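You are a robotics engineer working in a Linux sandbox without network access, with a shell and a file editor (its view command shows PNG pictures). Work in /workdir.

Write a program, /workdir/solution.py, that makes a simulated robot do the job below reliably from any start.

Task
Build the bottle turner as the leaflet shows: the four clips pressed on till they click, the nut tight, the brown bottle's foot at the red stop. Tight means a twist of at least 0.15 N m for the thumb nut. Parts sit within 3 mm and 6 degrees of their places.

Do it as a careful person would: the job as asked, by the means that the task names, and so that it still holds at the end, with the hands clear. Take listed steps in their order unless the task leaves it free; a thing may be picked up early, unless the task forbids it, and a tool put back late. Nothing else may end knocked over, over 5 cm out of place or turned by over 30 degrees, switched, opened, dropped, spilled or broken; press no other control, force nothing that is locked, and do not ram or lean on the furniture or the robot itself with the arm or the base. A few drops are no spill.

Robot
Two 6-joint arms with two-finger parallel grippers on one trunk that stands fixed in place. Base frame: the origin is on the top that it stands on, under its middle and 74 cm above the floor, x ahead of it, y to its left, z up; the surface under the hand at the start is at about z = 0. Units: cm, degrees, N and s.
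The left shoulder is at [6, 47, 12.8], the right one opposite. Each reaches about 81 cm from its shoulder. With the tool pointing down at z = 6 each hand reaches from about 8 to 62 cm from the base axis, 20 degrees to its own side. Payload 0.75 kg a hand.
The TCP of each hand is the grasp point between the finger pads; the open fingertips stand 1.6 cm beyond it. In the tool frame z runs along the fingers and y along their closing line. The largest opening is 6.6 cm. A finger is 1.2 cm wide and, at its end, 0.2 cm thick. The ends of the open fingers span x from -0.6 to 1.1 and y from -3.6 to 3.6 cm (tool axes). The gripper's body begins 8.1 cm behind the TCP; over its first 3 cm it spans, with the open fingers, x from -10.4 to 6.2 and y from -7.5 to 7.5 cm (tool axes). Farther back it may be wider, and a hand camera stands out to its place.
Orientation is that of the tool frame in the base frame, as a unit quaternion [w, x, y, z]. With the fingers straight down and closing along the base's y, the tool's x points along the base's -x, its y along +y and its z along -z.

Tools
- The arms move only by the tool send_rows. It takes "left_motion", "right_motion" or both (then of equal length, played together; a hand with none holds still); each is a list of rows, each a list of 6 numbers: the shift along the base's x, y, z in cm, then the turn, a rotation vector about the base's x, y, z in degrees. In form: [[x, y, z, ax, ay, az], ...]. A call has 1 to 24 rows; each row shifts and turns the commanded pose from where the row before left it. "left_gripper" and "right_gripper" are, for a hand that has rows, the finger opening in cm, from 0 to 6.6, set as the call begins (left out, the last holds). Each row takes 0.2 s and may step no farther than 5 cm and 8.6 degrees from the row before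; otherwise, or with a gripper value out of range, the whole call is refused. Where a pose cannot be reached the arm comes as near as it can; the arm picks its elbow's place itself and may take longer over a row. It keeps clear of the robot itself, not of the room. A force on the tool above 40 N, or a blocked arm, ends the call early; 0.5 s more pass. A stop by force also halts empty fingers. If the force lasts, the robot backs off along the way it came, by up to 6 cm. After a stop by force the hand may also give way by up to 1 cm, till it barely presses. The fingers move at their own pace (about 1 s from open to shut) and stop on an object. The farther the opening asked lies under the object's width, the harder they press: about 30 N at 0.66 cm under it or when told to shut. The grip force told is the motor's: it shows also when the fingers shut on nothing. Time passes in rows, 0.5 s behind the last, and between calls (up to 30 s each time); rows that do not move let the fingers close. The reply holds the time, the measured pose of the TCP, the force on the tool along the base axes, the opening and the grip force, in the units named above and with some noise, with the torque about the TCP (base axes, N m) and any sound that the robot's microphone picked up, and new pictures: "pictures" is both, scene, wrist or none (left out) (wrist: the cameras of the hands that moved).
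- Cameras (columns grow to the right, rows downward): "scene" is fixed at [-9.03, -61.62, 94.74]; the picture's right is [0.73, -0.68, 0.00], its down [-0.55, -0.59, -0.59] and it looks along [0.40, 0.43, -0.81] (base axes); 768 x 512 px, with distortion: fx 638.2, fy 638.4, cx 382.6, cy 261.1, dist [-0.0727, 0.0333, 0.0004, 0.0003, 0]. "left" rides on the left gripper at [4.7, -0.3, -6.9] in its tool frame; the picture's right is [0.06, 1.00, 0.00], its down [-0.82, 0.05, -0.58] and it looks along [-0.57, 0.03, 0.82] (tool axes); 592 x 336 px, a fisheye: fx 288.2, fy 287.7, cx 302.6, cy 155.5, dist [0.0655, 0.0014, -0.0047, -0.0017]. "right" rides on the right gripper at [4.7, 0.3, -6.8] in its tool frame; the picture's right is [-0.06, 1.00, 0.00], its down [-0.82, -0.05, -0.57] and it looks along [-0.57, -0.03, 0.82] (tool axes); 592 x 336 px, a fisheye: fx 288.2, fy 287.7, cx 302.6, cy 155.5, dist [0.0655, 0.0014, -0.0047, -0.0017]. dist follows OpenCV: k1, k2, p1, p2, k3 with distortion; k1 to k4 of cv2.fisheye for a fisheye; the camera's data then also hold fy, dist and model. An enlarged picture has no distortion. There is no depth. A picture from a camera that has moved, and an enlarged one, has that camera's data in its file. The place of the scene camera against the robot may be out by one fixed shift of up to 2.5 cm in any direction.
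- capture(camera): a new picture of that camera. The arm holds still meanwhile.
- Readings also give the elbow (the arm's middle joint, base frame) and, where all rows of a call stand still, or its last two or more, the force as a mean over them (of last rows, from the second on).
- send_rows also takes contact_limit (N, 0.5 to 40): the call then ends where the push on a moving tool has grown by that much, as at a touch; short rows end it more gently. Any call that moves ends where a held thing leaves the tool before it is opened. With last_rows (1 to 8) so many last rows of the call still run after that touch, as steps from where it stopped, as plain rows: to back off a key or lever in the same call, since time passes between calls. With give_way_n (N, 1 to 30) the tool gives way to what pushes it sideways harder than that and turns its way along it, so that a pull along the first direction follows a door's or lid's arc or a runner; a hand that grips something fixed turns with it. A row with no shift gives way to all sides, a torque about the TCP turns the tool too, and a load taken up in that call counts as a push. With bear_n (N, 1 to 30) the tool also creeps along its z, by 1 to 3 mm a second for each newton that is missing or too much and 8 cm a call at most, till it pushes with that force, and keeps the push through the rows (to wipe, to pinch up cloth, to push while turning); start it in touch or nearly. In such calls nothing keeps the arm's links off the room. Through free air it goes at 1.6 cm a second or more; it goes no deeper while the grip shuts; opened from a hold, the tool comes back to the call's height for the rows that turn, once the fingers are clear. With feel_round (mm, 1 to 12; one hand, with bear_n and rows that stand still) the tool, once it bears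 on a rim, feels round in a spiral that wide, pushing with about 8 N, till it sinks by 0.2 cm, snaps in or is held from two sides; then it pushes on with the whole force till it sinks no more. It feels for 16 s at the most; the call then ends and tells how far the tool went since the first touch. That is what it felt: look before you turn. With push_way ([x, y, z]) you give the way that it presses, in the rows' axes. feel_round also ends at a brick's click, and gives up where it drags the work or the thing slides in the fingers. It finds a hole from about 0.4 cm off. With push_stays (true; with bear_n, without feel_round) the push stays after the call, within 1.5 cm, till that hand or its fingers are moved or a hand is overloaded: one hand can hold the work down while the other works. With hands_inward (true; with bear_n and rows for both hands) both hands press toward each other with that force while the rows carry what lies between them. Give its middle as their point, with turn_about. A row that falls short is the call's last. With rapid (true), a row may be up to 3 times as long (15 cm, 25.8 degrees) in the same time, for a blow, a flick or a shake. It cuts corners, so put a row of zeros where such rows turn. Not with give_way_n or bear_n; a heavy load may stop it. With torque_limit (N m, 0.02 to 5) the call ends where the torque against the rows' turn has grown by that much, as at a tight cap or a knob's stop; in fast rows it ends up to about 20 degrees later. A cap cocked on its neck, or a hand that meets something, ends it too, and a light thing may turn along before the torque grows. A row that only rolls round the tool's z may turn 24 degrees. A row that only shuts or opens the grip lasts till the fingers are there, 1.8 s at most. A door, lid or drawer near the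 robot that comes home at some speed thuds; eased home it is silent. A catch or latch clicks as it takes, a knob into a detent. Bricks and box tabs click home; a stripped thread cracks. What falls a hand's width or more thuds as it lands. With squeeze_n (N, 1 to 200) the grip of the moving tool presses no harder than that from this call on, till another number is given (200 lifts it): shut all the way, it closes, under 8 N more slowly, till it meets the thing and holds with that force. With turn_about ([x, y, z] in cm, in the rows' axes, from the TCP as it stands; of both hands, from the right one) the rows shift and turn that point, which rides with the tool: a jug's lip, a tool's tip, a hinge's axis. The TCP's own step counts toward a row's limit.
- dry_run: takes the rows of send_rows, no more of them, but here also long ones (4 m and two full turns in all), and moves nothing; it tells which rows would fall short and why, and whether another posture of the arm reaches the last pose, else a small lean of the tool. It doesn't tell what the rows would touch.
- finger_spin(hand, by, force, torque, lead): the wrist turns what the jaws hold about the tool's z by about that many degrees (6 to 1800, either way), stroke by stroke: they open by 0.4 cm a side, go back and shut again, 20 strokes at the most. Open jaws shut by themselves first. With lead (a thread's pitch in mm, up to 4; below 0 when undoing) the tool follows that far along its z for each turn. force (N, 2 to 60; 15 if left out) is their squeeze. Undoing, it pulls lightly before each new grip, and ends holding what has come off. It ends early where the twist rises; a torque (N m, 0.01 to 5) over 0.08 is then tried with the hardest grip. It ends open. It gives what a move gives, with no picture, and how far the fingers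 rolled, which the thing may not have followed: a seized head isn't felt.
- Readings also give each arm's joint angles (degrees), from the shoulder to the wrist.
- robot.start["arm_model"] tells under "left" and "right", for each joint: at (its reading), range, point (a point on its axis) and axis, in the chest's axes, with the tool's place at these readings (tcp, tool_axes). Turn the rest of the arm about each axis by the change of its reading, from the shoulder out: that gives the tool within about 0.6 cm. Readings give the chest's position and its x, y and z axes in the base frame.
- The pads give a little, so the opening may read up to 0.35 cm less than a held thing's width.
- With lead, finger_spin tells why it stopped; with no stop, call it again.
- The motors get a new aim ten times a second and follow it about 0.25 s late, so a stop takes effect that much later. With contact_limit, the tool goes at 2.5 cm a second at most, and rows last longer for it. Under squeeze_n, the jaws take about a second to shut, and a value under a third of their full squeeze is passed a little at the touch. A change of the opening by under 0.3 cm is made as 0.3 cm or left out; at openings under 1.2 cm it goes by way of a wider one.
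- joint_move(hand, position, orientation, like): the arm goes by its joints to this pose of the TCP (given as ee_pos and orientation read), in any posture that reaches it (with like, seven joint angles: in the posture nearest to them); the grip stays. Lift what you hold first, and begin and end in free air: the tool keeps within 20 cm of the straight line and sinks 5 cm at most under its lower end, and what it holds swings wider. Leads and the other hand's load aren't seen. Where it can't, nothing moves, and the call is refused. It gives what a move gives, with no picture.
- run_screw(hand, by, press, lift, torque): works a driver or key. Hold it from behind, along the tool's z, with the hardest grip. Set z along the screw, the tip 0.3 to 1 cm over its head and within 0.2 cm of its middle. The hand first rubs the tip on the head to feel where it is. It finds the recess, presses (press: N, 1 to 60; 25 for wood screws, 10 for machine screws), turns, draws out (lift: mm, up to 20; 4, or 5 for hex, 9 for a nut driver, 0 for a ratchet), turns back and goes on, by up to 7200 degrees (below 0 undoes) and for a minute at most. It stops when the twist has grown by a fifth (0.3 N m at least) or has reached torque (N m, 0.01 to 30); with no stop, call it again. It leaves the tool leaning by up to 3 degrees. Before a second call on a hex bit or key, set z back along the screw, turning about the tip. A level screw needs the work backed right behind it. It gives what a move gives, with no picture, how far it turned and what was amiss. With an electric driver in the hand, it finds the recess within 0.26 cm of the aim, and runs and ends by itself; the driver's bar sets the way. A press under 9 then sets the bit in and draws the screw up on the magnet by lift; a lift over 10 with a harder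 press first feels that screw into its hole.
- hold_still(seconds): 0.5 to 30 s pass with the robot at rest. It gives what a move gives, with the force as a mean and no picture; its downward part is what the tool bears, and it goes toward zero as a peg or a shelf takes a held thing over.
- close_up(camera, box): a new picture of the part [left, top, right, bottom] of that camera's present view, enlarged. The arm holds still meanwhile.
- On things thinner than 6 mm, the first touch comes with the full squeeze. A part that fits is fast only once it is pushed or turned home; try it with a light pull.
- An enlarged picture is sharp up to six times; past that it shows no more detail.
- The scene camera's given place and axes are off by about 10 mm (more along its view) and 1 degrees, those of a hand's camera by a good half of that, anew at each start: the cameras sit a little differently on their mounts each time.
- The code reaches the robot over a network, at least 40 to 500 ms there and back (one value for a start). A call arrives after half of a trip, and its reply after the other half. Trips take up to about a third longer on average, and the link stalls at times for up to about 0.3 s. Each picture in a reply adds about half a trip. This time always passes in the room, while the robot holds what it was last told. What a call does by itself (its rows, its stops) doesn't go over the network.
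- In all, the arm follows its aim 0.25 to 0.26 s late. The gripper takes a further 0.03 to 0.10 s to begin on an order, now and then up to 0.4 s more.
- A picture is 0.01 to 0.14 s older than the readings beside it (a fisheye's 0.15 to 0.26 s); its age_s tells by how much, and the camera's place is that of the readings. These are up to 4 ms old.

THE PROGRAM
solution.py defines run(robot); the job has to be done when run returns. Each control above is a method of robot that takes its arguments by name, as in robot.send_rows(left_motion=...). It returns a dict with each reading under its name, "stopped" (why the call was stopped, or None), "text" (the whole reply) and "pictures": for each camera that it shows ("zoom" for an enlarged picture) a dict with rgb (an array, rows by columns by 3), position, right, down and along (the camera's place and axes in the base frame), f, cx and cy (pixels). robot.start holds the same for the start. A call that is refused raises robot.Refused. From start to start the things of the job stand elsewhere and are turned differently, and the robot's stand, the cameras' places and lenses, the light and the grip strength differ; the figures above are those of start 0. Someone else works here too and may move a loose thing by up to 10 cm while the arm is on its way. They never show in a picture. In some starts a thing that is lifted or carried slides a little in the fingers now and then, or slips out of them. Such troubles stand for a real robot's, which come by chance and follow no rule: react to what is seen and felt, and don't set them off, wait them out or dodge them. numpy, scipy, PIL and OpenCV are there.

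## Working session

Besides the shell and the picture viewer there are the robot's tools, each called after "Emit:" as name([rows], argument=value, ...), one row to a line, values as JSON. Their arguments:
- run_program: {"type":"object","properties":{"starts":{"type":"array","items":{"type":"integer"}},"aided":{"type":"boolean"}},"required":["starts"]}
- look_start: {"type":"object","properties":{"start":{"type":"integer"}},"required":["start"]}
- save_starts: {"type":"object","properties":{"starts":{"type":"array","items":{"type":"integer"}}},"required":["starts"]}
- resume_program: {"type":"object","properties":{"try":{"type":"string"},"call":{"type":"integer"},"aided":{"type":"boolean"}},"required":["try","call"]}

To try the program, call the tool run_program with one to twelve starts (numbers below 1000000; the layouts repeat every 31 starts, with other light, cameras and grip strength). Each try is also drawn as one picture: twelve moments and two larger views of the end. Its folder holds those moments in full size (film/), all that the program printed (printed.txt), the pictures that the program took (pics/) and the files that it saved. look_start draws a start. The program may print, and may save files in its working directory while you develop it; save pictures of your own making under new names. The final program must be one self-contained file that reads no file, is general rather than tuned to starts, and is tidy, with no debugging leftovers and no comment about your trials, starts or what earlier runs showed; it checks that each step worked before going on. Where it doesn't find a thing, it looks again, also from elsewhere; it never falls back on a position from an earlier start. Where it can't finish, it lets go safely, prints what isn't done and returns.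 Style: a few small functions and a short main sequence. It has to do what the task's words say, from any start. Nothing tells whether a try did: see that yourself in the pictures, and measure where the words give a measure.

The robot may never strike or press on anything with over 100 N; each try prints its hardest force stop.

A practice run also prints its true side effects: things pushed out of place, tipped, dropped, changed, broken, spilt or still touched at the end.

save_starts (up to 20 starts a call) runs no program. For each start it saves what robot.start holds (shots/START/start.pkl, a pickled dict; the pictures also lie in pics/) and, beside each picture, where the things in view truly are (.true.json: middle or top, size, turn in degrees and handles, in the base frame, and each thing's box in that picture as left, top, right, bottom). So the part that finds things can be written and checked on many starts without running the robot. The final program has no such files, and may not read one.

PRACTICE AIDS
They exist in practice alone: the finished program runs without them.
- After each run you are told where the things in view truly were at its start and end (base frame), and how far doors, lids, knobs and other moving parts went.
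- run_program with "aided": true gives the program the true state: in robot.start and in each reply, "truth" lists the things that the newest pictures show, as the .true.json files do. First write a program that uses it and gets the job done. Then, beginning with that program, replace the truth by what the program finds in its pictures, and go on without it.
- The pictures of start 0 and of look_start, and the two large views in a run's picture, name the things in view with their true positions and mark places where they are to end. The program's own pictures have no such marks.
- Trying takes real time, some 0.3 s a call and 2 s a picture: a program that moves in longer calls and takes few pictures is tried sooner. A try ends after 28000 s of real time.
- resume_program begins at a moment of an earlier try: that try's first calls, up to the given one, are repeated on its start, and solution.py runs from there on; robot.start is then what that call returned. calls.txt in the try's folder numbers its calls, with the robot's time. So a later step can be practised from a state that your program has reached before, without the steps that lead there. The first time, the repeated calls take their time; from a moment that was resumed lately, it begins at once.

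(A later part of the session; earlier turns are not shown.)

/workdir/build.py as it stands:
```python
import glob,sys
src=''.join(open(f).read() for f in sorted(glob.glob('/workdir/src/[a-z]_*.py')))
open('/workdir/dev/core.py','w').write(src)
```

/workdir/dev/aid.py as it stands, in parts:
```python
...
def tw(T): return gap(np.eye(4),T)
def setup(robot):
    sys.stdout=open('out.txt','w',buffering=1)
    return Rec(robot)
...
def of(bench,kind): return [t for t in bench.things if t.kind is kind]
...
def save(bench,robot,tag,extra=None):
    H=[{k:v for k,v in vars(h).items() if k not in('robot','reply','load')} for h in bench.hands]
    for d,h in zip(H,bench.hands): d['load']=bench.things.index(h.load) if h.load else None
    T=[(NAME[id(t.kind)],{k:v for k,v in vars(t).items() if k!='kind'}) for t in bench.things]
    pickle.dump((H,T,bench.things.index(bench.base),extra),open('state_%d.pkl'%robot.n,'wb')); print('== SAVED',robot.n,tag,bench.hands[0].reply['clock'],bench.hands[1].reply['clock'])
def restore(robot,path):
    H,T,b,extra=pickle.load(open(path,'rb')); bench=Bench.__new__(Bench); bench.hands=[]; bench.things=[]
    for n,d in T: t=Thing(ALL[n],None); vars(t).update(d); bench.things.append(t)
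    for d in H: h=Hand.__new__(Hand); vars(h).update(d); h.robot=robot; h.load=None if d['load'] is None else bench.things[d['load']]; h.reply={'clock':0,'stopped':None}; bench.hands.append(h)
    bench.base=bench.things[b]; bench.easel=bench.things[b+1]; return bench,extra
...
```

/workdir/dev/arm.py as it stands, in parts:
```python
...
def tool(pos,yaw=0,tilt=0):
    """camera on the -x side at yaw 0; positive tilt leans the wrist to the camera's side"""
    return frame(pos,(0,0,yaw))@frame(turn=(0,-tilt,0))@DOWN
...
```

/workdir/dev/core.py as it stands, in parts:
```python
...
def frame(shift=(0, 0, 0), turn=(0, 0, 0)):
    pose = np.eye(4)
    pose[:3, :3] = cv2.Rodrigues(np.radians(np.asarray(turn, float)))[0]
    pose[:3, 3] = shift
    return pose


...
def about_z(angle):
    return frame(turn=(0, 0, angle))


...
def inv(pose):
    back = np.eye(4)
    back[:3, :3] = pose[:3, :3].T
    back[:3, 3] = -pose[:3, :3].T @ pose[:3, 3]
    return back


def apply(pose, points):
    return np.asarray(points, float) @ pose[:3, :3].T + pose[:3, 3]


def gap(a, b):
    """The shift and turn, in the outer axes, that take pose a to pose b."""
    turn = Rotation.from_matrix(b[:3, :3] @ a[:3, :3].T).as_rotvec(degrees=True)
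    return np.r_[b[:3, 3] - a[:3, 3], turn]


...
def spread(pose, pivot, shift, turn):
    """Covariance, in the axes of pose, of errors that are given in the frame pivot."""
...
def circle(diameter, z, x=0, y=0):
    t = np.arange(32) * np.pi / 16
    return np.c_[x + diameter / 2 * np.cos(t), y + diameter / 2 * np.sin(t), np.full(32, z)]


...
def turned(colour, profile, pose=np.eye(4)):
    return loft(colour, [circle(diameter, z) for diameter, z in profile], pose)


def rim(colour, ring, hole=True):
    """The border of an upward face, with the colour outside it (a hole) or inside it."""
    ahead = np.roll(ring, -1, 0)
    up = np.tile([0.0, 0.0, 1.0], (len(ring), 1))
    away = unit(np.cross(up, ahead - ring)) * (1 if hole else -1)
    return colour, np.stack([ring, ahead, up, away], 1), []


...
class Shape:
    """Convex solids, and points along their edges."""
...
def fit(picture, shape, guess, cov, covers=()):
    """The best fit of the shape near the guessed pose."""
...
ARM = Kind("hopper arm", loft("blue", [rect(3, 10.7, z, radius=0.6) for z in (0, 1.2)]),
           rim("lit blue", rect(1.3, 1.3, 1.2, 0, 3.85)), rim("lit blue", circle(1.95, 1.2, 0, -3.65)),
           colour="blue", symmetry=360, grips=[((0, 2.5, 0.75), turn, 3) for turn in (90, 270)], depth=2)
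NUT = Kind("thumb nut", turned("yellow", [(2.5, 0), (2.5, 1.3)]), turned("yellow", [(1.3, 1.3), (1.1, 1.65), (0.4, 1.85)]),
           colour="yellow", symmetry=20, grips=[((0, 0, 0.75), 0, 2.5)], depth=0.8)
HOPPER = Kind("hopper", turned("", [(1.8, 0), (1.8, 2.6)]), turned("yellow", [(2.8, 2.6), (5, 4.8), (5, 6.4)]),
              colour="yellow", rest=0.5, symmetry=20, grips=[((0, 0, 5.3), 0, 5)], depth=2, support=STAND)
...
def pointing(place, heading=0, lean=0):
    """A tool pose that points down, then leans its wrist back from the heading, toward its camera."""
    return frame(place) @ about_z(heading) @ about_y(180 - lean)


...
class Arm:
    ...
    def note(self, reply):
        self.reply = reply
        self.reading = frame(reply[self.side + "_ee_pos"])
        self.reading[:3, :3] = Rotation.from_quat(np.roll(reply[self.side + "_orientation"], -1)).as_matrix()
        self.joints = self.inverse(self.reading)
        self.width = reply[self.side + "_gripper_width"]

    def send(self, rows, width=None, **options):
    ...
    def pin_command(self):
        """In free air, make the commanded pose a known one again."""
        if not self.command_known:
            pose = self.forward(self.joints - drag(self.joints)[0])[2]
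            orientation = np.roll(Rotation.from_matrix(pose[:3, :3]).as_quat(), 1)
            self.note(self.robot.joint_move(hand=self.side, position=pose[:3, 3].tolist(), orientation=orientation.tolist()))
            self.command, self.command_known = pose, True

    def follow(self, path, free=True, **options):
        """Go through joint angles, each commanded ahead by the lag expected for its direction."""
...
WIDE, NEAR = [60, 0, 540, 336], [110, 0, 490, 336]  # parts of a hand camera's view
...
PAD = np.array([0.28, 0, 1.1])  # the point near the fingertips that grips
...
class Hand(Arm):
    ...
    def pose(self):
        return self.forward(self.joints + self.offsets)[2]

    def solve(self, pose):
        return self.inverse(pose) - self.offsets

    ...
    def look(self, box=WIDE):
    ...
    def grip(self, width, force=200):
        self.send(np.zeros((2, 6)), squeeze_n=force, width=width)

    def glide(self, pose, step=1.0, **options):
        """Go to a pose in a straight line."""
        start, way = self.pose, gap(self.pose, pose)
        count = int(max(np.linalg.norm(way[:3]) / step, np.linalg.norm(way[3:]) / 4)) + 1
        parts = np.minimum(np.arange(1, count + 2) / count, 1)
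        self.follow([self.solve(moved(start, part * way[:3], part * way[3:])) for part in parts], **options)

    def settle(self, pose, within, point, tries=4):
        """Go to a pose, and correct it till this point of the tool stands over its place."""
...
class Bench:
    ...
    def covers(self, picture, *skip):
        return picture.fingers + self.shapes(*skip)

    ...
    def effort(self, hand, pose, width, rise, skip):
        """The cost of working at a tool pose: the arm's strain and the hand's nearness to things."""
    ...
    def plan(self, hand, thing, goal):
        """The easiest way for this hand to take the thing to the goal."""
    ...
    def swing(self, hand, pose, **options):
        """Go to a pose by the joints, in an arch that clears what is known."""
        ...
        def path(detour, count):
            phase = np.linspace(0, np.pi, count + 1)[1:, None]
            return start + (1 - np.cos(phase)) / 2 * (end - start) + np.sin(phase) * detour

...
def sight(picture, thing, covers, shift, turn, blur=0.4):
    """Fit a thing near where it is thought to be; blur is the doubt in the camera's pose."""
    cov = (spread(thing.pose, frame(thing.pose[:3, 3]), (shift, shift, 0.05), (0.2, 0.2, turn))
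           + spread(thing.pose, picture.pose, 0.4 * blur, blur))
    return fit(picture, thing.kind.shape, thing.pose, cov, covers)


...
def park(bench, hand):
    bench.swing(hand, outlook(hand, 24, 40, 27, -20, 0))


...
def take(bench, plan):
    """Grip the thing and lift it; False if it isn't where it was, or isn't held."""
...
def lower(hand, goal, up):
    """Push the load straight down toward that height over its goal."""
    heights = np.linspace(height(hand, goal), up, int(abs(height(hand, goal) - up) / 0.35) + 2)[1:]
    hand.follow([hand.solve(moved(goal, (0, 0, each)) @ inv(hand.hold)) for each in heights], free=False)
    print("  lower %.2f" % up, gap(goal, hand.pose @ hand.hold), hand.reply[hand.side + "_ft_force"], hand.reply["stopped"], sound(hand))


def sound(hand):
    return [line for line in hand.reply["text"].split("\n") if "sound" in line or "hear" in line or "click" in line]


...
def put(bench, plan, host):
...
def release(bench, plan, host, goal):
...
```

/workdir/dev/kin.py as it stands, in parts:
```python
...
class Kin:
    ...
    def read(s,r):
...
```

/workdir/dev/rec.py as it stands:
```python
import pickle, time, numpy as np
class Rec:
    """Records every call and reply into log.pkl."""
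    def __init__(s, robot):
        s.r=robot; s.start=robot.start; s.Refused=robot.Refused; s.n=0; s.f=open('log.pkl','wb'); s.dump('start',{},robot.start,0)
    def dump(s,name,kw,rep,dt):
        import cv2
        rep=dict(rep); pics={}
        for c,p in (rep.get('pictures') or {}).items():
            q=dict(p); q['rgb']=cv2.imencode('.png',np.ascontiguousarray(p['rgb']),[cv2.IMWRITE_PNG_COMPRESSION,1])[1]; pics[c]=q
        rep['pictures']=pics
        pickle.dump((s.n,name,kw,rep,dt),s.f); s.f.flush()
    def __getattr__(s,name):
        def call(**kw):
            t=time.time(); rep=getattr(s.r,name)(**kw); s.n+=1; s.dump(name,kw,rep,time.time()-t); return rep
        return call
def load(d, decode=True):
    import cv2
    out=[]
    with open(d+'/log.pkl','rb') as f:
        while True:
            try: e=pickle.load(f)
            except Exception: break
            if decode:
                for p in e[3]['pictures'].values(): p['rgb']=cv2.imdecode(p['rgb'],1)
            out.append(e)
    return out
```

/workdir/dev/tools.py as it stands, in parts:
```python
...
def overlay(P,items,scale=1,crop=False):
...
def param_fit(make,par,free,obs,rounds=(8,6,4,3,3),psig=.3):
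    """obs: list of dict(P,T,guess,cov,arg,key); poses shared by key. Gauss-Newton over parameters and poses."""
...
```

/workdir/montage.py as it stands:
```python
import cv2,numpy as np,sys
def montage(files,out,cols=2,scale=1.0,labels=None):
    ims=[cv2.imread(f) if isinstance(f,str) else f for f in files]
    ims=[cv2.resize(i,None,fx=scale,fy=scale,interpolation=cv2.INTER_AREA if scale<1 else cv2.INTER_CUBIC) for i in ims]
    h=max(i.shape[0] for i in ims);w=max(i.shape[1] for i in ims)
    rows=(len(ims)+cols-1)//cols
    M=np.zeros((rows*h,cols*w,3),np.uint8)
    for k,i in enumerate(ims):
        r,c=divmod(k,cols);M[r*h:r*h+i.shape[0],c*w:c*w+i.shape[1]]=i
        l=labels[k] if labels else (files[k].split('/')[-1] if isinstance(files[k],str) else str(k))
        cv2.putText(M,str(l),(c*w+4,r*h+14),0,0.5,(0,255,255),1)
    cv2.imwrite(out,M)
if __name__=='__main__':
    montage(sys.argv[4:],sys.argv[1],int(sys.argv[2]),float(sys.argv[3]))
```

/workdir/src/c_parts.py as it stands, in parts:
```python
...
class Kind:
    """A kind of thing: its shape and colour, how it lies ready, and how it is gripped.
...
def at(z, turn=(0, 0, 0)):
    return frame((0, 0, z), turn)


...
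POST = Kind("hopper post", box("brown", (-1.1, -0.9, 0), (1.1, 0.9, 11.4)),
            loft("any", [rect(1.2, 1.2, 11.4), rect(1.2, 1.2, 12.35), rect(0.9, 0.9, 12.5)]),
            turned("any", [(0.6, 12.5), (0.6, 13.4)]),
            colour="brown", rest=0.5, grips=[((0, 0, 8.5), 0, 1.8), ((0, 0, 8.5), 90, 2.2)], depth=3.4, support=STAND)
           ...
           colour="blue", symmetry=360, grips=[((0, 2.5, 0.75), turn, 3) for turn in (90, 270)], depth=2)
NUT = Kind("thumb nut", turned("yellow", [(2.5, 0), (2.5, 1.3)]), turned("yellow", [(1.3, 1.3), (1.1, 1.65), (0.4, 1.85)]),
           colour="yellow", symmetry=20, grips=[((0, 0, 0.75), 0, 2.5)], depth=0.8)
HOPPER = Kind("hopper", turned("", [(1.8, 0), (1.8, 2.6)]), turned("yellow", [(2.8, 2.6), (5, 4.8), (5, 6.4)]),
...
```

View /workdir/tmp/m.png

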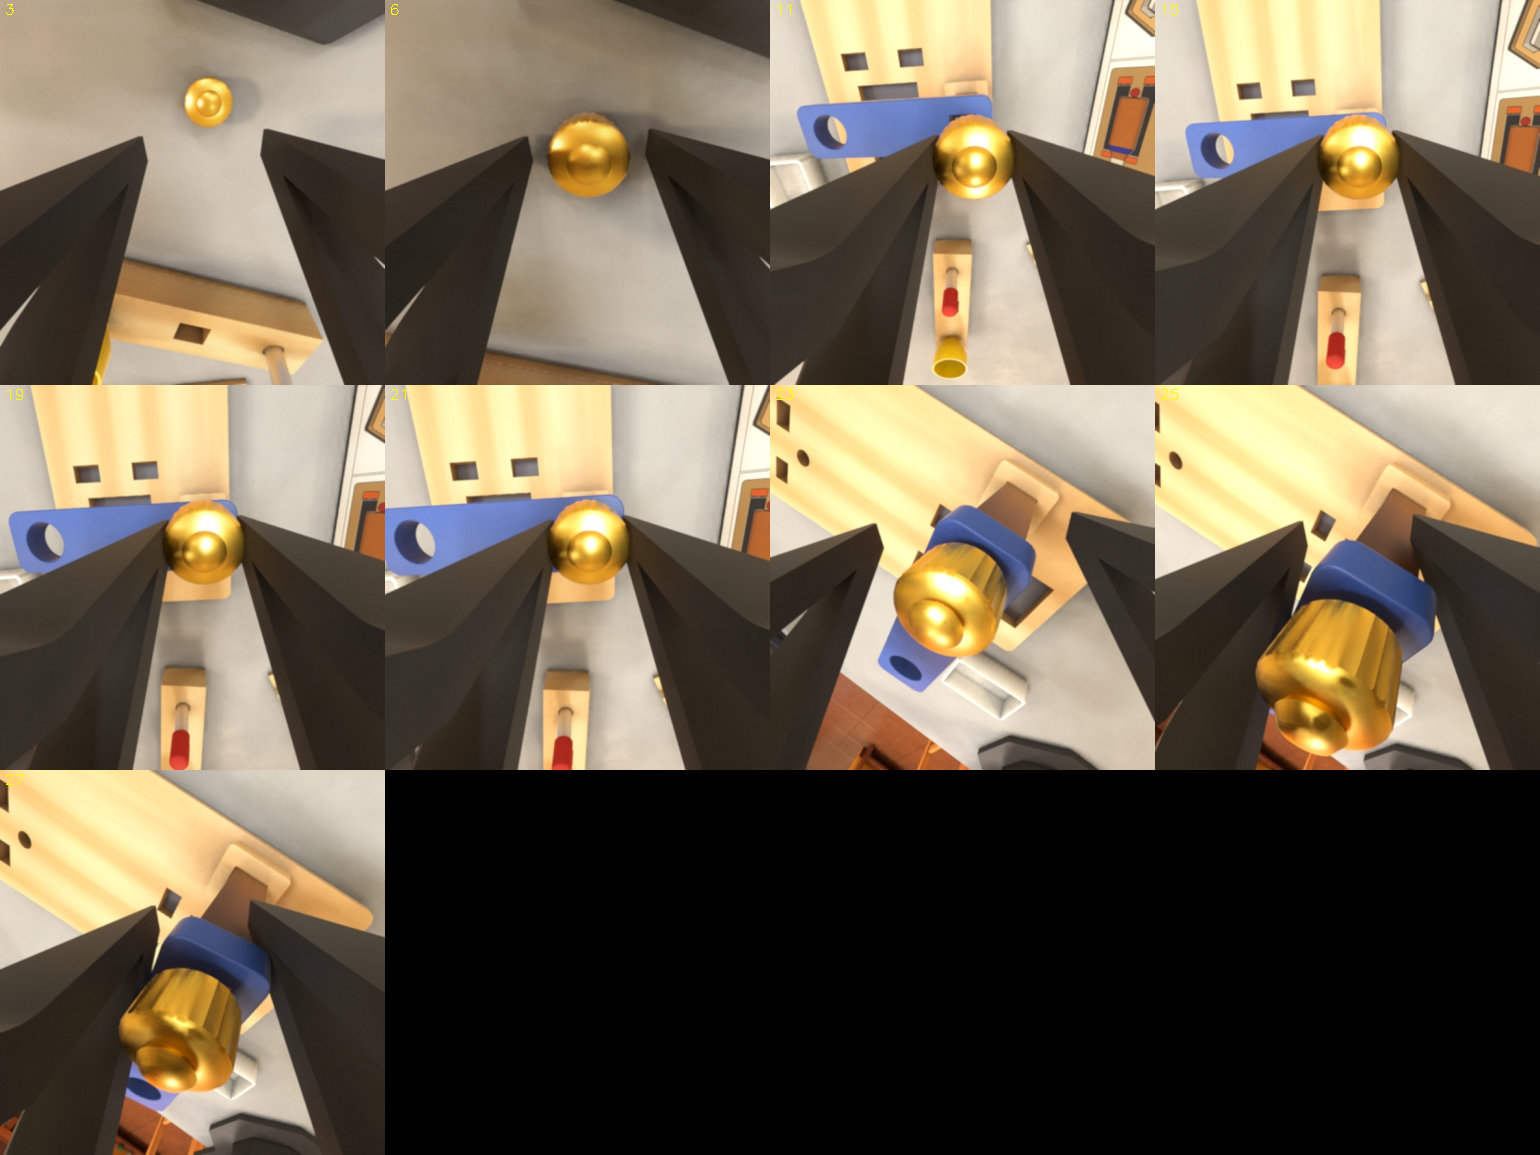

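```bash
cd /workdir/dev && cat > pics.py <<'EOF'
"""pictures of a run with corrected camera poses, from a saved state"""
from aid import *
from tools import overlay,param_fit,montage,load
def pictures(run,state):
    log=load('../runs/'+run); cur=[None]
    class R:
        def close_up(s,**k): return cur[0][3]
    bench,extra=restore(R(),'../runs/'+state); out={}
    for e in log:
        cur[0]=e
        for h in bench.hands:
            if h.side+'_gripper_width' in e[3]: h.note(e[3])
            if e[1]=='close_up' and e[2]['camera']==h.side: P=h.look(); P.tool=h.pose; P.width=h.width; out[e[0]]=P
    return bench,out,log
EOF
cat > m_nut.py <<'EOF'
from pics import *
bench,PP,log=pictures('020_start11','019_start11/state_81.pkl'); arm=of(bench,ARM)[0]; nut=of(bench,NUT)[0]
par=dict(d0=2.5,d1=2.5,h1=1.5,d2=2.0,h2=1.8,d3=1.3,h3=2.1,d4=.6,h4=2.3)
def make(p,_=None): return Shape(.1003,turned('yellow',[(p['d0'],0),(p['d1'],p['h1']),(p['d2'],p['h2'])]),turned('yellow',[(p['d3'],p['h2']),(p['d3']-.1,p['h3']),(p['d4'],p['h4'])]))
obs=[];As=[]
for n in (23,25,27):
    P=PP[n]; G=arm.pose@frame((0,3.85,1.5)); cov=P.fingers+[(make(par),G)]
    f=fit(P,ARM.shape,arm.pose,spread(arm.pose,arm.pose,(.3,.3,.4),(5,3,4)),cov); print(n,f.share,tw(inv(arm.pose)@f.pose)); As.append(f.pose)
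    G=frame(apply(f.pose,[0,3.85,1.5])); C=spread(G,G,(.08,.08,.4),(2,2,.1)); F=fit(P,make(par),G,C,P.fingers)
    obs.append(dict(P=P,T=F.pose,guess=G,cov=C,key=n,covers=P.fingers))
for n in (3,6):
    P=PP[n]; G=nut.pose; C=spread(G,G,(.4,.4,.12),(.3,.3,.1)); F=fit(P,make(par),G,C,P.fingers); obs.append(dict(P=P,T=F.pose,guess=G,cov=C,key=n,covers=P.fingers))
param_fit(make,par,list(par),obs,(10,8,6,4,3,3))
for o,A in zip(obs,As): print(tw(inv(A)@o['T']))
montage([overlay(o['P'],[(make(par),o['T'],o['covers'])],3,380) for o in obs],'../tmp/m.png',4,1)
EOF
python3 m_nut.py
```

```text
23 0.9152391839889433 [-0.02 -0.08 -0.26  6.36 -0.16  0.17]
25 0.8569397715719831 [ 0.37 -0.09 -0.11  4.3   1.24  1.76]
27 0.7547416650276142 [ 0.69 -0.31  0.17  1.17  4.65  5.19]
median res 0.92 {'d0': '2.522+-0.024', 'd1': '2.510+-0.018', 'h1': '1.409+-0.020', 'd2': '2.004+-0.022', 'h2': '1.776+-0.019', 'd3': '1.270+-0.015', 'h3': '2.050+-0.020', 'd4': '0.589+-0.021', 'h4': '2.228+-0.021'}
[-0.07  3.91  1.51 -3.87  3.24 85.78]
[-0.03  3.88  1.45 -7.03  6.18 83.97]
[-0.09  3.93  1.88 -1.34 -2.15 80.82]
```

View /workdir/tmp/m.png

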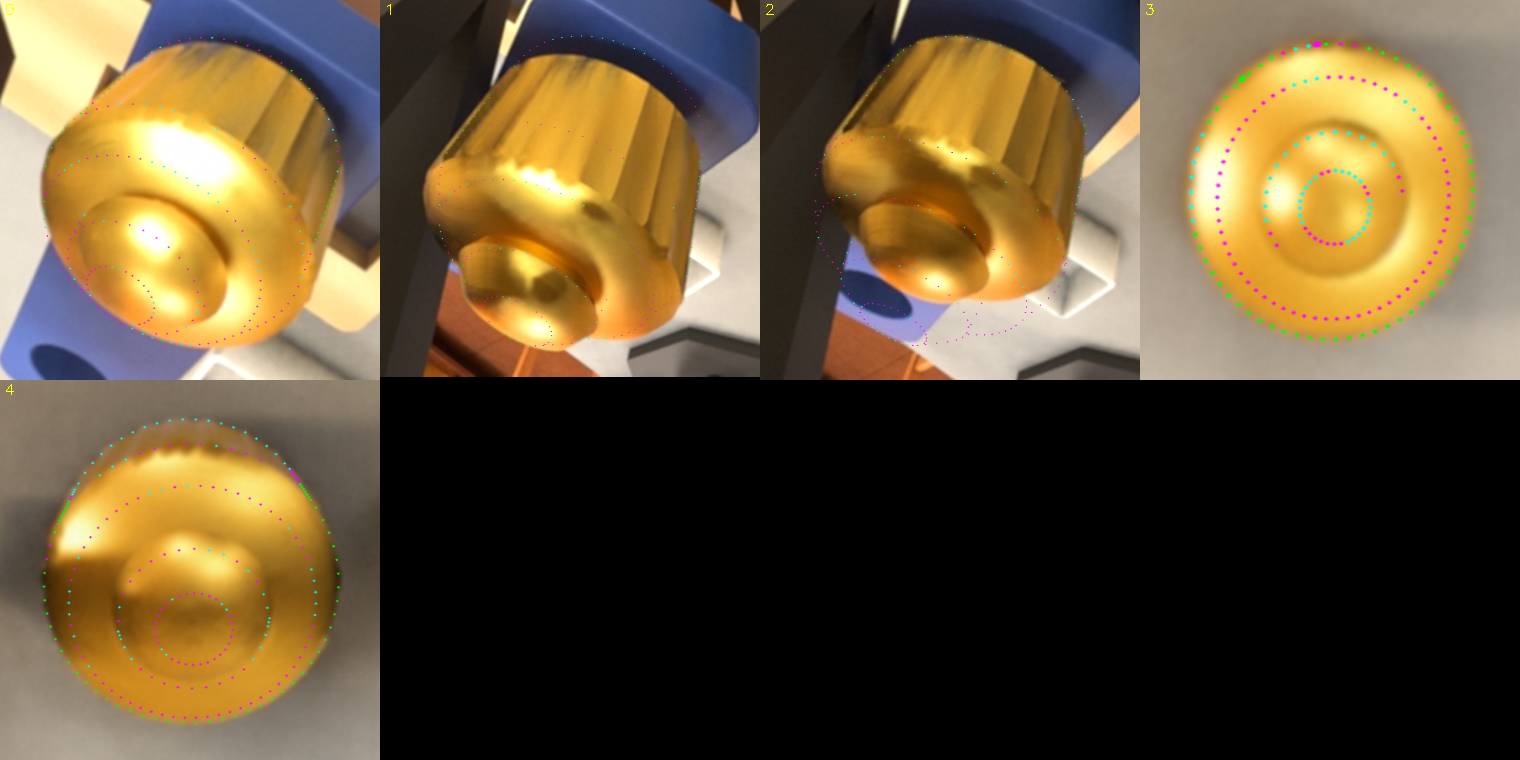

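```bash
cd /workdir/dev && sed -i "s/^par=dict.*/par=dict(d0=2.4,d1=2.5,h1=1.45,d2=1.4,h2=1.62,d3=1.3,h3=1.85,d4=.6,h4=2.05)/; s/(10,8,6,4,3,3)/(16,12,10,8,6,4,3,3)/; s/for n in (23,25,27)/for n in (23,25)/; s/(.08,.08,.4),(2,2,.1)/(.1,.1,.4),(3,3,.1)/; s/(0,3.85,1.5)/(0,3.85,1.75)/; s/\[0,3.85,1.5\]/[0,3.85,1.75]/; s/,3,380)/,2,380)/" m_nut.py && python3 m_nut.py
```

```text
23 0.9622482541123012 [-0.02 -0.08 -0.27  6.32 -0.19  0.17]
25 0.8756731766697701 [ 0.27 -0.09 -0.1   4.17  2.59  0.71]
median res 0.54 {'d0': '2.571+-0.024', 'd1': '2.520+-0.019', 'h1': '1.311+-0.016', 'd2': '1.400+-0.300', 'h2': '1.519+-0.121', 'd3': '1.364+-0.015', 'h3': '1.738+-0.018', 'd4': '0.757+-0.023', 'h4': '1.873+-0.018'}
[-0.03  4.    1.79 -5.25  5.44 85.68]
[-0.04  3.94  1.74 -2.69 -0.26 85.29]
```

View /workdir/tmp/m.png

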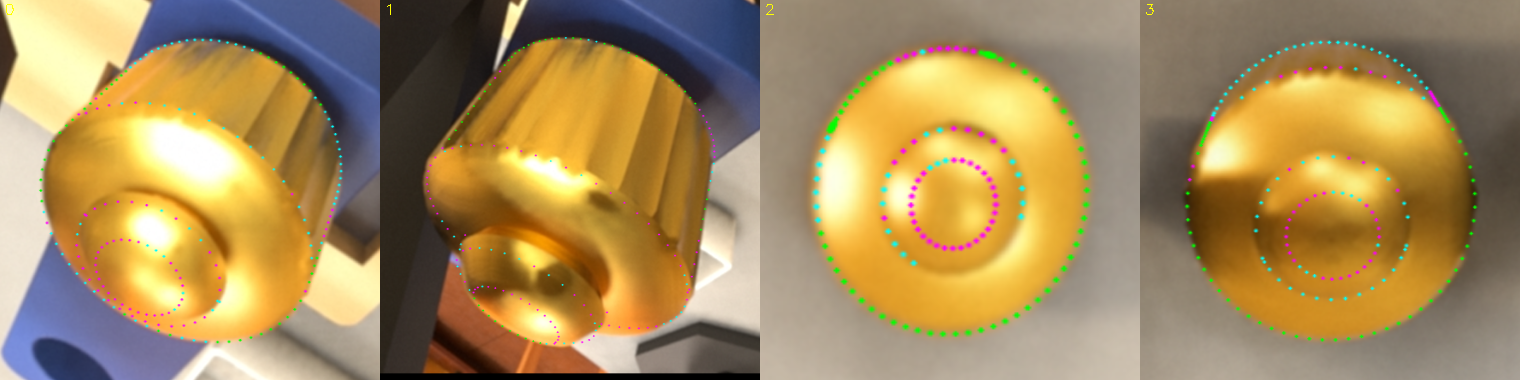

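```bash
cd /workdir && python3 - <<'EOF'
p='src/c_parts.py'; s=open(p).read()
s=s.replace('''NUT = Kind("thumb nut", turned("yellow", [(2.5, 0), (2.5, 1.3)]), turned("yellow", [(1.3, 1.3), (1.1, 1.65), (0.4, 1.85)]),''',
'''NUT = Kind("thumb nut", turned("yellow", [(2.55, 0), (2.52, 1.35)]), turned("", [(1.36, 1.35), (1.36, 1.74), (0.7, 1.87)]),
           rim("any", circle(1.36, 1.7)),''')
open(p,'w').write(s)
EOF
python3 build.py; cd dev; cat > t1.py <<'EOF'
from pics import *
bench,PP,log=pictures('020_start11','019_start11/state_81.pkl'); nut=of(bench,NUT)[0]
P=PP[6]; nut.pose=frame(nut.pose[:3,3]); F=sight(P,nut,P.fingers,.4,1); print(F.share,F.score,tw(F.pose)); hold=inv(P.tool)@F.pose; ims=[overlay(P,[(NUT.shape,F.pose,P.fingers)],3,300)]
for n in (11,15,19,21):
    P=PP[n]; G=P.tool@hold; F=fit(P,NUT.shape,G,spread(G,P.tool@frame(PAD),(.2,.1,.3),(1,3,1.5)),P.fingers); print(n,F.share,F.score,gap(hold,inv(P.tool)@F.pose)); ims.append(overlay(P,[(NUT.shape,F.pose,P.fingers)],3,300))
montage(ims,'../tmp/m.png',5,1)
EOF
python3 t1.py
```

```text
0.6628950239031903 0.5913815902353142 [ 20.71 -47.69   0.03   0.09  -0.04  -0.01]
11 0.43647269933228366 0.5045010924159419 [-0.06  0.01 -0.03  0.13  0.89  0.05]
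15 0.5178089497857398 0.5501030076962066 [-0.08  0.   -0.03  0.21  0.29 -0.11]
19 0.6354700716770804 0.5736055662922175 [-0.42  0.01  0.26 -0.15 -4.66 -0.13]
21 0.48972443514993175 0.5453228252015504 [-0.07  0.   -0.04  0.16 -0.12 -0.1 ]
```

```bash
cd /workdir && sed -i 's/grips=\[((0, 0, 0.75), 0, 2.5)\], depth=0.8/grips=[((0, 0, 0.85), 0, 2.5)], depth=0.8/' src/c_parts.py && python3 build.py && cat > solution.py <<'EOF'
import sys; sys.path.insert(0,'/workdir/dev')
from aid import *
def run(robot):
    robot=setup(robot)
    bench,_=restore(robot,'/workdir/runs/019_start11/state_81.pkl'); L,R=bench.hands; R.note(robot.start if 'right_ee_pos' in robot.start else robot.hold_still(seconds=.5))
    post=of(bench,POST)[0]; arm=of(bench,ARM)[0]; nut=of(bench,NUT)[0]; h=R
    core.LEANS=[24]
    P=bench.plan(R,nut,post.pose@at(12.6)); print('plan %.2f'%P.cost,'lean',np.degrees(np.arcsin(-P.grasp[2,0])),P.width)
    take(bench,P)
    az=np.degrees(np.arctan2(*(post.pose[:2,3]-h.shoulder[:2])[::-1])); G=frame(apply(post.pose,[0,0,12.6]),(0,0,az))
    print([round(bench.effort(h,G@about_z(a)@P.grasp,3.3,2,nut),2) for a in range(-90,91,15)])
    A,B=55,-55
    bench.swing(h,G@about_z(A)@at(4)@inv(h.hold))
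    def see(withnut):
        pic=h.look(NEAR); cov=bench.covers(pic,arm,post,nut)+[(NUT.shape,h.pose@h.hold if not withnut else G@at(up))]
        f=fit(pic,ARM.shape,arm.pose,spread(arm.pose,arm.pose,(.2,.2,.3),(5,1,2)),cov); c=apply(f.pose,[0,3.85,1.2])
        s='arm %.2f %s %s'%(f.score,tw(inv(arm.pose)@f.pose),c)
        if withnut:
            g=frame(c*[1,1,0]+[0,0,G[2,3]+up]); n=fit(pic,NUT.shape,g,spread(g,g,(.06,.06,.2),(.5,.5,.1)),pic.fingers); s+=' nut %.2f %s'%(n.score,n.pose[:3,3]-c)
        print(s); G[:2,3]=c[:2]
    for up in (2.8,1.2):
        see(False); h.settle(G@about_z(A)@at(up)@inv(h.hold),.1,h.hold[:3,3])
    save(bench,robot,'hover',(G,P.grasp))
    lower(h,G@about_z(A),.45); up=.7; tool=inv(h.hold)
    def turn(a,b,z,**o):
        h.follow([h.solve(G@about_z(x)@at(z)@tool) for x in np.r_[np.linspace(a,b,16)[1:],b]],free=False,**o)
        r=h.reply; print('  turn',tw(inv(G@at(z))@h.pose@inv(tool)),r['right_ft_force'],r['right_moment'],'%.3f'%(np.array(r['right_moment'])@h.pose[:3,2]),h.width,r['stopped'],sound(h),r['clock'])
    for k in range(34):
        turn(A,B,up-(.25 if k==0 else 0),torque_limit=.3)
        if h.reply['stopped']: break
        up=max(up-.03,0); h.follow([h.solve(G@about_z(B)@at(up)@tool)]*2,free=False,width=3.5); h.load=None; tool=P.grasp
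        turn(B,A,up)
        if k%3==0: see(True)
        h.settle(G@about_z(A)@at(up)@tool,.12,PAD,2); h.grip(0,15)
    h.follow([h.joints]*3,free=False,width=3.6); h.glide(h.pose@at(-4)); see(True)
EOF
```

```text
(no output)
```

Emit:
resume_program(try="019_start11", call=81, aided=true)

```text
start 11: the program ran to its end; ended at 533 s after 142 calls; force stops 0; side effects: none; picture: runs/021_start11/film.png
truly, at the start (base frame, cm): turner base middle [32.4, -8.8, 2.3], turned -86.0 degrees; bearing block middle [18.4, 37.7, 2.5], turned -64.0 degrees; bearing block middle [29.6, 26.9, 2.5], turned -97.0 degrees; bearing block middle [30.9, 23.4, 2.5], turned -117.0 degrees; bearing block middle [41.7, 11.6, 2.5], turned -104.0 degrees; roller middle [49.7, 27.2, 2.3], turned -94.0 degrees; roller middle [56.1, 26.8, 2.3], turned -94.0 degrees; small brown bottle middle [55.2, -43.2, 3.7], turned -62.0 degrees; stop peg middle [36.7, -37.4, 4.7], turned 89.0 degrees; hopper post middle [36.6, -44.1, 7.2], turned -91.0 degrees; hopper arm middle [27.2, -33.1, 0.6], turned 171.0 degrees; sand hopper middle [36.4, -51.9, 3.7], turned 89.0 degrees; catch pan middle [18.5, -26.7, 1.5], turned -84.0 degrees; bearing clip middle [29.9, 36.3, 0.7], turned -110.0 degrees; bearing clip middle [15.3, 29.1, 0.7], turned -74.0 degrees; bearing clip middle [17.8, 25.4, 0.7], turned -105.0 degrees
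truly, at the end (base frame, cm): turner base middle [32.4, -8.8, 2.3], turned -86.0 degrees; bearing block middle [18.4, 37.7, 2.5], turned -64.0 degrees; bearing block middle [29.6, 26.9, 2.5], turned -97.0 degrees; bearing block middle [30.9, 23.4, 2.5], turned -117.0 degrees; bearing block middle [41.7, 11.6, 2.5], turned -104.0 degrees; roller middle [49.7, 27.2, 2.3], turned -94.0 degrees; roller middle [56.1, 26.8, 2.3], turned -94.0 degrees; small brown bottle middle [55.2, -43.2, 3.7], turned -62.0 degrees; stop peg middle [36.7, -37.4, 4.7], turned 89.0 degrees; hopper post middle [38.4, -16.1, 7.9], turned 94.0 degrees; hopper arm middle [34.6, -16.4, 13.4], turned -86.0 degrees; sand hopper middle [36.4, -51.9, 3.7], turned 89.0 degrees; catch pan middle [18.5, -26.7, 1.5], turned -84.0 degrees; bearing clip middle [29.9, 36.3, 0.7], turned -110.0 degrees; bearing clip middle [15.3, 29.1, 0.7], turned -74.0 degrees; bearing clip middle [17.8, 25.4, 0.7], turned -105.0 degrees
```

```bash
cd /workdir && cut -c1-200 runs/021_start11/out.txt | grep -v settle
```

```text
plan 2.29 lean 24.000000000000014 2.5
see thumb nut 0.84 0.73 253 [ 0.08  0.23 -0.09 -0.02  0.01 -0.34]
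see thumb nut 0.75 0.62 350 [ 0.09  0.07  0.11 -0.02 -0.17 -0.03]
grip 2.42 [-0.07 -0.08 -0.06 -0.1   0.11 -0.01]
[np.float64(0.83), np.float64(0.85), np.float64(0.75), np.float64(0.67), np.float64(0.68), np.float64(0.78), np.float64(0.83), np.float64(0.85), np.float64(0.75), np.float64(0.67), np.float64(0.68), n
arm 0.80 [-0.09 -0.07 -0.47  6.17  0.08  0.41] [ 38.18 -15.93  13.74]
arm 0.76 [-0.1  -0.1  -0.38  6.46  0.22  0.41] [ 38.14 -15.93  13.85]
== SAVED 19 hover 0 254.8
  lower 0.45 [ 0.11 -0.04  0.67  0.04 -0.48 -0.14] [2.8, 1.4, 7.7] None []
  turn [  0.11  -0.16   0.25  -0.09  -0.57 -55.06] [-3.7, -9.4, -1.0] [0.19, -0.06, 0.12] -0.027 2.42 None [] 259.8
  turn [-0.01 -0.06  0.03 -0.09 -0.01 54.93] [-10.2, -6.0, -3.0] [0.02, -0.21, -0.08] -0.012 3.5 None [] 264.9
arm 0.81 [ 0.01 -0.11 -0.25  6.37 -1.92  0.29] [ 38.13 -15.99  13.97] nut 0.58 [0.08 0.05 0.49]
  turn [  0.06   0.06  -0.04  -0.25  -0.09 -55.14] [-6.0, -9.8, -0.1] [0.29, -0.05, 0.14] -0.007 2.45 None [] 271.8
  turn [-0.06 -0.07  0.06  0.04  0.25 54.72] [-10.1, -5.1, -3.6] [0.0, -0.18, -0.08] 0.001 3.47 None [] 276.6
  turn [  0.03   0.03   0.14   0.12  -0.65 -54.92] [-5.5, -8.4, 0.9] [0.24, -0.14, 0.12] -0.001 2.45 None [] 282.6
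  turn [-0.06  0.01  0.12 -0.1  -0.1  54.75] [-9.8, -6.7, -3.4] [0.02, -0.22, -0.14] 0.038 3.53 None [] 287.5
  turn [  0.07   0.07   0.13   0.42  -0.24 -54.89] [-4.6, -7.5, -0.8] [0.17, 0.0, 0.07] 0.004 2.45 None [] 293.4
  turn [-0.01  0.01  0.1   0.12  0.19 54.9 ] [-10.5, -5.5, -3.0] [0.03, -0.19, -0.1] 0.014 3.53 None [] 298.3
arm 0.81 [-0.01 -0.09 -0.25  6.73 -1.86 -0.09] [ 38.14 -16.    13.99] nut 0.58 [0.08 0.06 0.38]
  turn [  0.02  -0.09   0.07   0.51  -0.15 -55.12] [-4.7, -8.9, 0.2] [0.35, -0.12, 0.12] 0.039 2.42 None [] 305.7
  turn [-0.07  0.02  0.12 -0.12 -0.09 54.82] [-9.6, -5.8, -4.1] [0.04, -0.17, -0.1] 0.021 3.53 None [] 311.2
  turn [  0.     0.04   0.15   0.    -0.22 -55.33] [-4.9, -9.1, -0.8] [0.32, -0.13, 0.13] 0.020 2.42 None [] 317.6
  turn [-0.03 -0.06  0.04  0.08 -0.02 54.62] [-9.7, -5.6, -2.6] [0.02, -0.19, -0.11] 0.023 3.5 None [] 322.4
  turn [  0.01   0.1    0.03   0.36   0.04 -55.28] [-6.0, -8.3, -1.3] [0.24, -0.04, 0.09] 0.016 2.39 None [] 328.4
  turn [-0.04  0.02  0.05  0.04  0.07 55.03] [-8.2, -5.4, -2.1] [-0.05, -0.05, -0.03] 0.010 3.5 None [] 333.2
arm 0.80 [-0.03 -0.05 -0.23  6.6  -1.67  0.03] [ 38.18 -15.97  14.  ] nut 0.58 [0.09 0.05 0.31]
  turn [  0.    -0.02   0.07   0.17  -0.54 -54.93] [-5.1, -10.0, -0.3] [0.24, -0.04, 0.14] -0.027 2.36 None [] 340.1
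  turn [-0.15  0.03  0.03  0.04  0.07 55.03] [-9.7, -6.0, -2.5] [0.03, -0.19, -0.06] -0.023 3.47 None [] 344.9
  turn [ -0.03   0.11   0.02   0.27  -0.05 -55.06] [-6.1, -10.2, -0.7] [0.28, -0.04, 0.1] 0.023 2.36 None [] 353.0
  turn [-0.08 -0.09  0.05  0.02 -0.05 54.94] [-9.7, -5.7, -3.4] [0.03, -0.22, -0.09] -0.008 3.44 None [] 357.8
  turn [  0.07   0.06   0.07  -0.1   -0.27 -54.98] [-4.4, -10.3, -3.2] [0.28, -0.1, 0.1] 0.030 2.36 None [] 365.6
  turn [ 0.01  0.09 -0.02 -0.18  0.16 55.  ] [-10.1, -6.4, -3.6] [0.04, -0.22, -0.09] -0.008 3.44 None [] 370.5
arm 0.82 [ 0.02 -0.13 -0.25  6.48 -1.77  0.43] [ 38.11 -16.    13.97] nut 0.51 [0.08 0.05 0.22]
  turn [  0.07  -0.07   0.05  -0.13  -0.54 -55.33] [-3.4, -7.9, -0.1] [0.17, -0.23, 0.12] -0.021 2.36 None [] 376.5
  turn [-0.1   0.02  0.02 -0.13 -0.09 54.82] [-10.4, -5.5, -3.4] [0.04, -0.24, -0.11] 0.001 3.44 None [] 381.3
  turn [ -0.02   0.06   0.05   0.33  -0.2  -55.03] [-4.8, -8.8, -0.4] [0.38, -0.09, 0.1] 0.067 2.36 None [] 387.4
  turn [-0.14  0.04 -0.   -0.09 -0.07 54.66] [-9.7, -5.1, -3.7] [0.04, -0.2, -0.12] 0.027 3.44 None [] 392.2
  turn [  0.03   0.14   0.08   0.16  -0.38 -55.16] [-4.8, -8.3, 1.0] [0.35, -0.07, 0.13] 0.028 2.36 None [] 400.1
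  turn [-0.04  0.1  -0.03 -0.35 -0.2  55.19] [-6.4, -4.4, -0.6] [0.0, -0.07, -0.01] -0.019 3.56 None [] 405.4
arm 0.82 [-0.05 -0.14 -0.15  4.74 -1.52 -0.17] [ 38.14 -15.97  13.96] nut 0.51 [0.06 0.05 0.15]
  turn [ -0.    -0.    -0.02   0.16  -0.01 -55.08] [-5.5, -8.9, -1.8] [0.33, -0.03, 0.11] 0.033 2.36 None [] 413.9
  turn [-0.08 -0.07  0.05 -0.07 -0.27 54.9 ] [-9.2, -5.7, -3.4] [0.13, -0.11, -0.12] 0.057 3.44 None [] 419.3
  turn [ -0.     0.12  -0.01   0.29  -0.31 -55.03] [-5.1, -8.8, -0.3] [0.26, -0.07, 0.1] 0.019 2.36 None [] 425.3
  turn [-0.15  0.06 -0.    0.18  0.04 54.89] [-10.4, -5.2, -3.3] [0.04, -0.2, -0.06] -0.028 3.44 None [] 430.1
  turn [  0.05  -0.09   0.11   0.1   -0.23 -55.19] [-4.0, -8.5, -1.3] [0.34, -0.12, 0.11] 0.046 2.36 None [] 437.6
  turn [-0.05  0.04  0.09 -0.21 -0.23 55.04] [-7.0, -4.3, -1.0] [-0.06, -0.05, -0.02] 0.001 3.44 None [] 442.4
arm 0.83 [-0.06 -0.18 -0.01  2.29 -1.51  0.25] [ 38.16 -15.94  13.95] nut 0.51 [0.03 0.05 0.08]
  turn [  0.01   0.15  -0.04  -0.03  -0.05 -55.46] [-6.4, -8.1, -1.5] [0.25, -0.13, 0.14] -0.017 2.36 None [] 450.5
  turn [-0.17  0.04 -0.01 -0.14  0.17 54.84] [-9.2, -5.7, -2.2] [0.02, -0.2, -0.09] 0.001 3.44 None [] 455.4
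  turn [  0.09   0.06   0.    -0.06  -0.31 -55.22] [-4.6, -9.7, 0.1] [0.27, -0.1, 0.1] 0.026 2.36 None [] 463.2
  turn [-0.12  0.05 -0.05 -0.09 -0.07 54.66] [-10.4, -6.3, -3.2] [0.0, -0.2, -0.1] 0.011 3.44 None [] 468.2
  turn [ -0.09   0.35  -0.01  -0.35   0.36 -54.5 ] [-6.4, -9.5, -0.6] [0.2, 0.0, 0.22] -0.122 2.36 None [] 475.4
  turn [-0.15  0.01 -0.01 -0.32 -0.19 55.03] [-8.6, -5.8, -2.4] [-0.02, -0.21, -0.1] 0.008 3.47 None [] 480.2
arm 0.82 [-0.02 -0.15  0.06 -0.29 -1.33  0.62] [ 38.25 -15.95  13.84] nut 0.52 [-0.02  0.03  0.09]
  turn [ -0.04   0.27   0.04  -0.06  -0.14 -54.4 ] [-6.5, -9.8, 0.5] [0.2, -0.06, 0.24] -0.134 2.36 None [] 489.6
  turn [-0.03 -0.   -0.09 -0.1  -0.1  54.74] [-10.6, -5.6, -3.0] [0.02, -0.21, -0.1] 0.005 3.47 None [] 494.4
  turn [ -0.19   0.36  -0.05   0.1    0.05 -54.74] [-7.7, -9.4, -0.1] [0.23, -0.04, 0.25] -0.134 2.36 None [] 501.2
  turn [-0.2   0.09 -0.05 -0.01 -0.04 55.01] [-10.2, -5.1, -2.4] [-0.02, -0.22, -0.09] -0.005 3.44 None [] 506.1
  turn [ -0.18   0.28  -0.01  -0.04  -0.05 -54.88] [-6.9, -9.0, -0.9] [0.23, -0.04, 0.14] -0.033 2.33 None [] 514.3
  turn [-0.14  0.27 -0.07  0.08 -0.55 54.73] [-9.6, -5.6, -3.3] [0.13, -0.12, -0.14] 0.071 3.53 None [] 519.1
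arm 0.81 [ 0.22 -0.15  0.05  0.22 -0.44  0.3 ] [ 38.26 -16.23  13.86] nut 0.48 [-0.03 -0.01  0.12]
  turn [ -0.19   1.53   0.08   0.93   0.36 -54.37] [-2.3, 0.3, 0.4] [0.15, -0.11, 0.07] 0.001 0.0 stopped in row 16 (right hand): the held thing left the tool; the commanded pose is now the measured o
arm 0.93 [ 0.08  0.35 -0.28  1.62 -0.66  0.27] [ 38.72 -16.06  13.63] nut 0.48 [-0.13  0.08  0.25]
```

```bash
cd /workdir
head -2 runs/021_start11/calls.txt | cut -c1-150; tail -42 runs/021_start11/calls.txt | cut -c1-120 | head -20; wc -l runs/021_start11/calls.txt
```

```text
1 0.9 s joint_move
2 5.7 s send_rows
182 442.4 s send_rows
183 442.5 s close_up
184 443.9 s send_rows
185 444.9 s send_rows
186 446.7 s send_rows
187 450.5 s send_rows
188 451.6 s send_rows
189 455.4 s send_rows
190 456.4 s send_rows
191 457.4 s send_rows
192 459.0 s send_rows
193 463.2 s send_rows
194 464.2 s send_rows
195 468.2 s send_rows
196 469.2 s send_rows
197 470.8 s send_rows
198 475.4 s send_rows
199 476.4 s send_rows
200 480.2 s send_rows
201 480.5 s close_up
223 runs/021_start11/calls.txt
```

```bash
cd /workdir && cat > solution.py <<'EOF'
import sys; sys.path.insert(0,'/workdir/dev')
from aid import *
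def run(robot):
    robot=setup(robot)
    bench,(G,tool)=restore(robot,'/workdir/runs/021_start11/state_19.pkl'); L,R=bench.hands; R.note(robot.start)
    post=of(bench,POST)[0]; arm=of(bench,ARM)[0]; nut=of(bench,NUT)[0]; h=R; h.load=None; h.command_known=False; h.pin_command()
    A,B=55,-55; up=.12
    def turn(a,b,z,n=16,**o):
        h.follow([h.solve(G@about_z(x)@at(z)@tool) for x in np.r_[np.linspace(a,b,n)[1:],b]],free=False,**o)
        r=h.reply; print('  turn',tw(inv(G@at(z))@h.pose@inv(tool)),r['right_ft_force'],r['right_moment'],'%.3f'%(np.array(r['right_moment'])@h.pose[:3,2]),h.width,r['right_finger_force'],r['stopped'],sound(h),r['clock'])
    stops=0
    for k in range(6):
        h.pin_command(); h.settle(G@about_z(A)@at(up)@tool,.12,PAD,3); h.grip(0)
        turn(A,B,up,torque_limit=.22); st=h.reply['stopped']
        for _ in range(2):
            h.note(robot.hold_still(seconds=.5)); print('   still',np.array(h.reply['right_moment'])@h.pose[:3,2])
        h.send(np.zeros((2,6)),width=3.5); stops+=bool(st)
        if stops==2: break
        h.pin_command(); turn(tw(inv(G)@h.pose@inv(tool))[5],A,up)
    h.pin_command(); h.glide(h.pose@at(-5)); nut.pose=G; nut.seat=inv(bench.base.pose)@G
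    save(bench,robot,'hopper')
    hop=of(bench,HOPPER)[0]; P=bench.plan(R,hop,arm.pose@frame((0,-3.65,1.2-2.6))); print('plan %.2f'%P.cost,'lean',np.degrees(np.arcsin(-P.grasp[2,0])),P.width)
    take(bench,P); h.look(NEAR); goal=put(bench,P,arm); h.look(NEAR); release(bench,P,arm,goal)
    bench.swing(h,pointing(goal[:3,3]+[-6,-8,8],53,50)); h.look(NEAR); park(bench,h)
EOF
```

```text
(no output)
```

Emit:
resume_program(try="021_start11", call=182, aided=true)

```text
start 11: the program ran to its end; ended at 552 s after 63 calls; force stops 0; side effects: none; picture: runs/022_start11/film.png
truly, at the start (base frame, cm): turner base middle [32.4, -8.8, 2.3], turned -86.0 degrees; bearing block middle [18.4, 37.7, 2.5], turned -64.0 degrees; bearing block middle [29.6, 26.9, 2.5], turned -97.0 degrees; bearing block middle [30.9, 23.4, 2.5], turned -117.0 degrees; bearing block middle [41.7, 11.6, 2.5], turned -104.0 degrees; roller middle [49.7, 27.2, 2.3], turned -94.0 degrees; roller middle [56.1, 26.8, 2.3], turned -94.0 degrees; small brown bottle middle [55.2, -43.2, 3.7], turned -62.0 degrees; stop peg middle [36.7, -37.4, 4.7], turned 89.0 degrees; hopper post middle [36.6, -44.1, 7.2], turned -91.0 degrees; hopper arm middle [27.2, -33.1, 0.6], turned 171.0 degrees; sand hopper middle [36.4, -51.9, 3.7], turned 89.0 degrees; catch pan middle [18.5, -26.7, 1.5], turned -84.0 degrees; bearing clip middle [29.9, 36.3, 0.7], turned -110.0 degrees; bearing clip middle [15.3, 29.1, 0.7], turned -74.0 degrees; bearing clip middle [17.8, 25.4, 0.7], turned -105.0 degrees
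truly, at the end (base frame, cm): turner base middle [32.4, -8.8, 2.3], turned -86.0 degrees; bearing block middle [18.4, 37.7, 2.5], turned -64.0 degrees; bearing block middle [29.6, 26.9, 2.5], turned -97.0 degrees; bearing block middle [30.9, 23.4, 2.5], turned -117.0 degrees; bearing block middle [41.7, 11.6, 2.5], turned -104.0 degrees; roller middle [49.7, 27.2, 2.3], turned -94.0 degrees; roller middle [56.1, 26.8, 2.3], turned -94.0 degrees; small brown bottle middle [55.2, -43.2, 3.7], turned -62.0 degrees; stop peg middle [36.8, -37.4, 4.7], turned 89.0 degrees; hopper post middle [38.3, -16.2, 7.9], turned 94.0 degrees; hopper arm middle [34.4, -16.7, 13.3], turned -83.0 degrees; sand hopper middle [30.8, -17.1, 14.5], turned -57.0 degrees; catch pan middle [18.5, -26.7, 1.5], turned -84.0 degrees; bearing clip middle [29.9, 36.3, 0.7], turned -110.0 degrees; bearing clip middle [15.3, 29.1, 0.7], turned -74.0 degrees; bearing clip middle [17.8, 25.4, 0.7], turned -105.0 degrees
```

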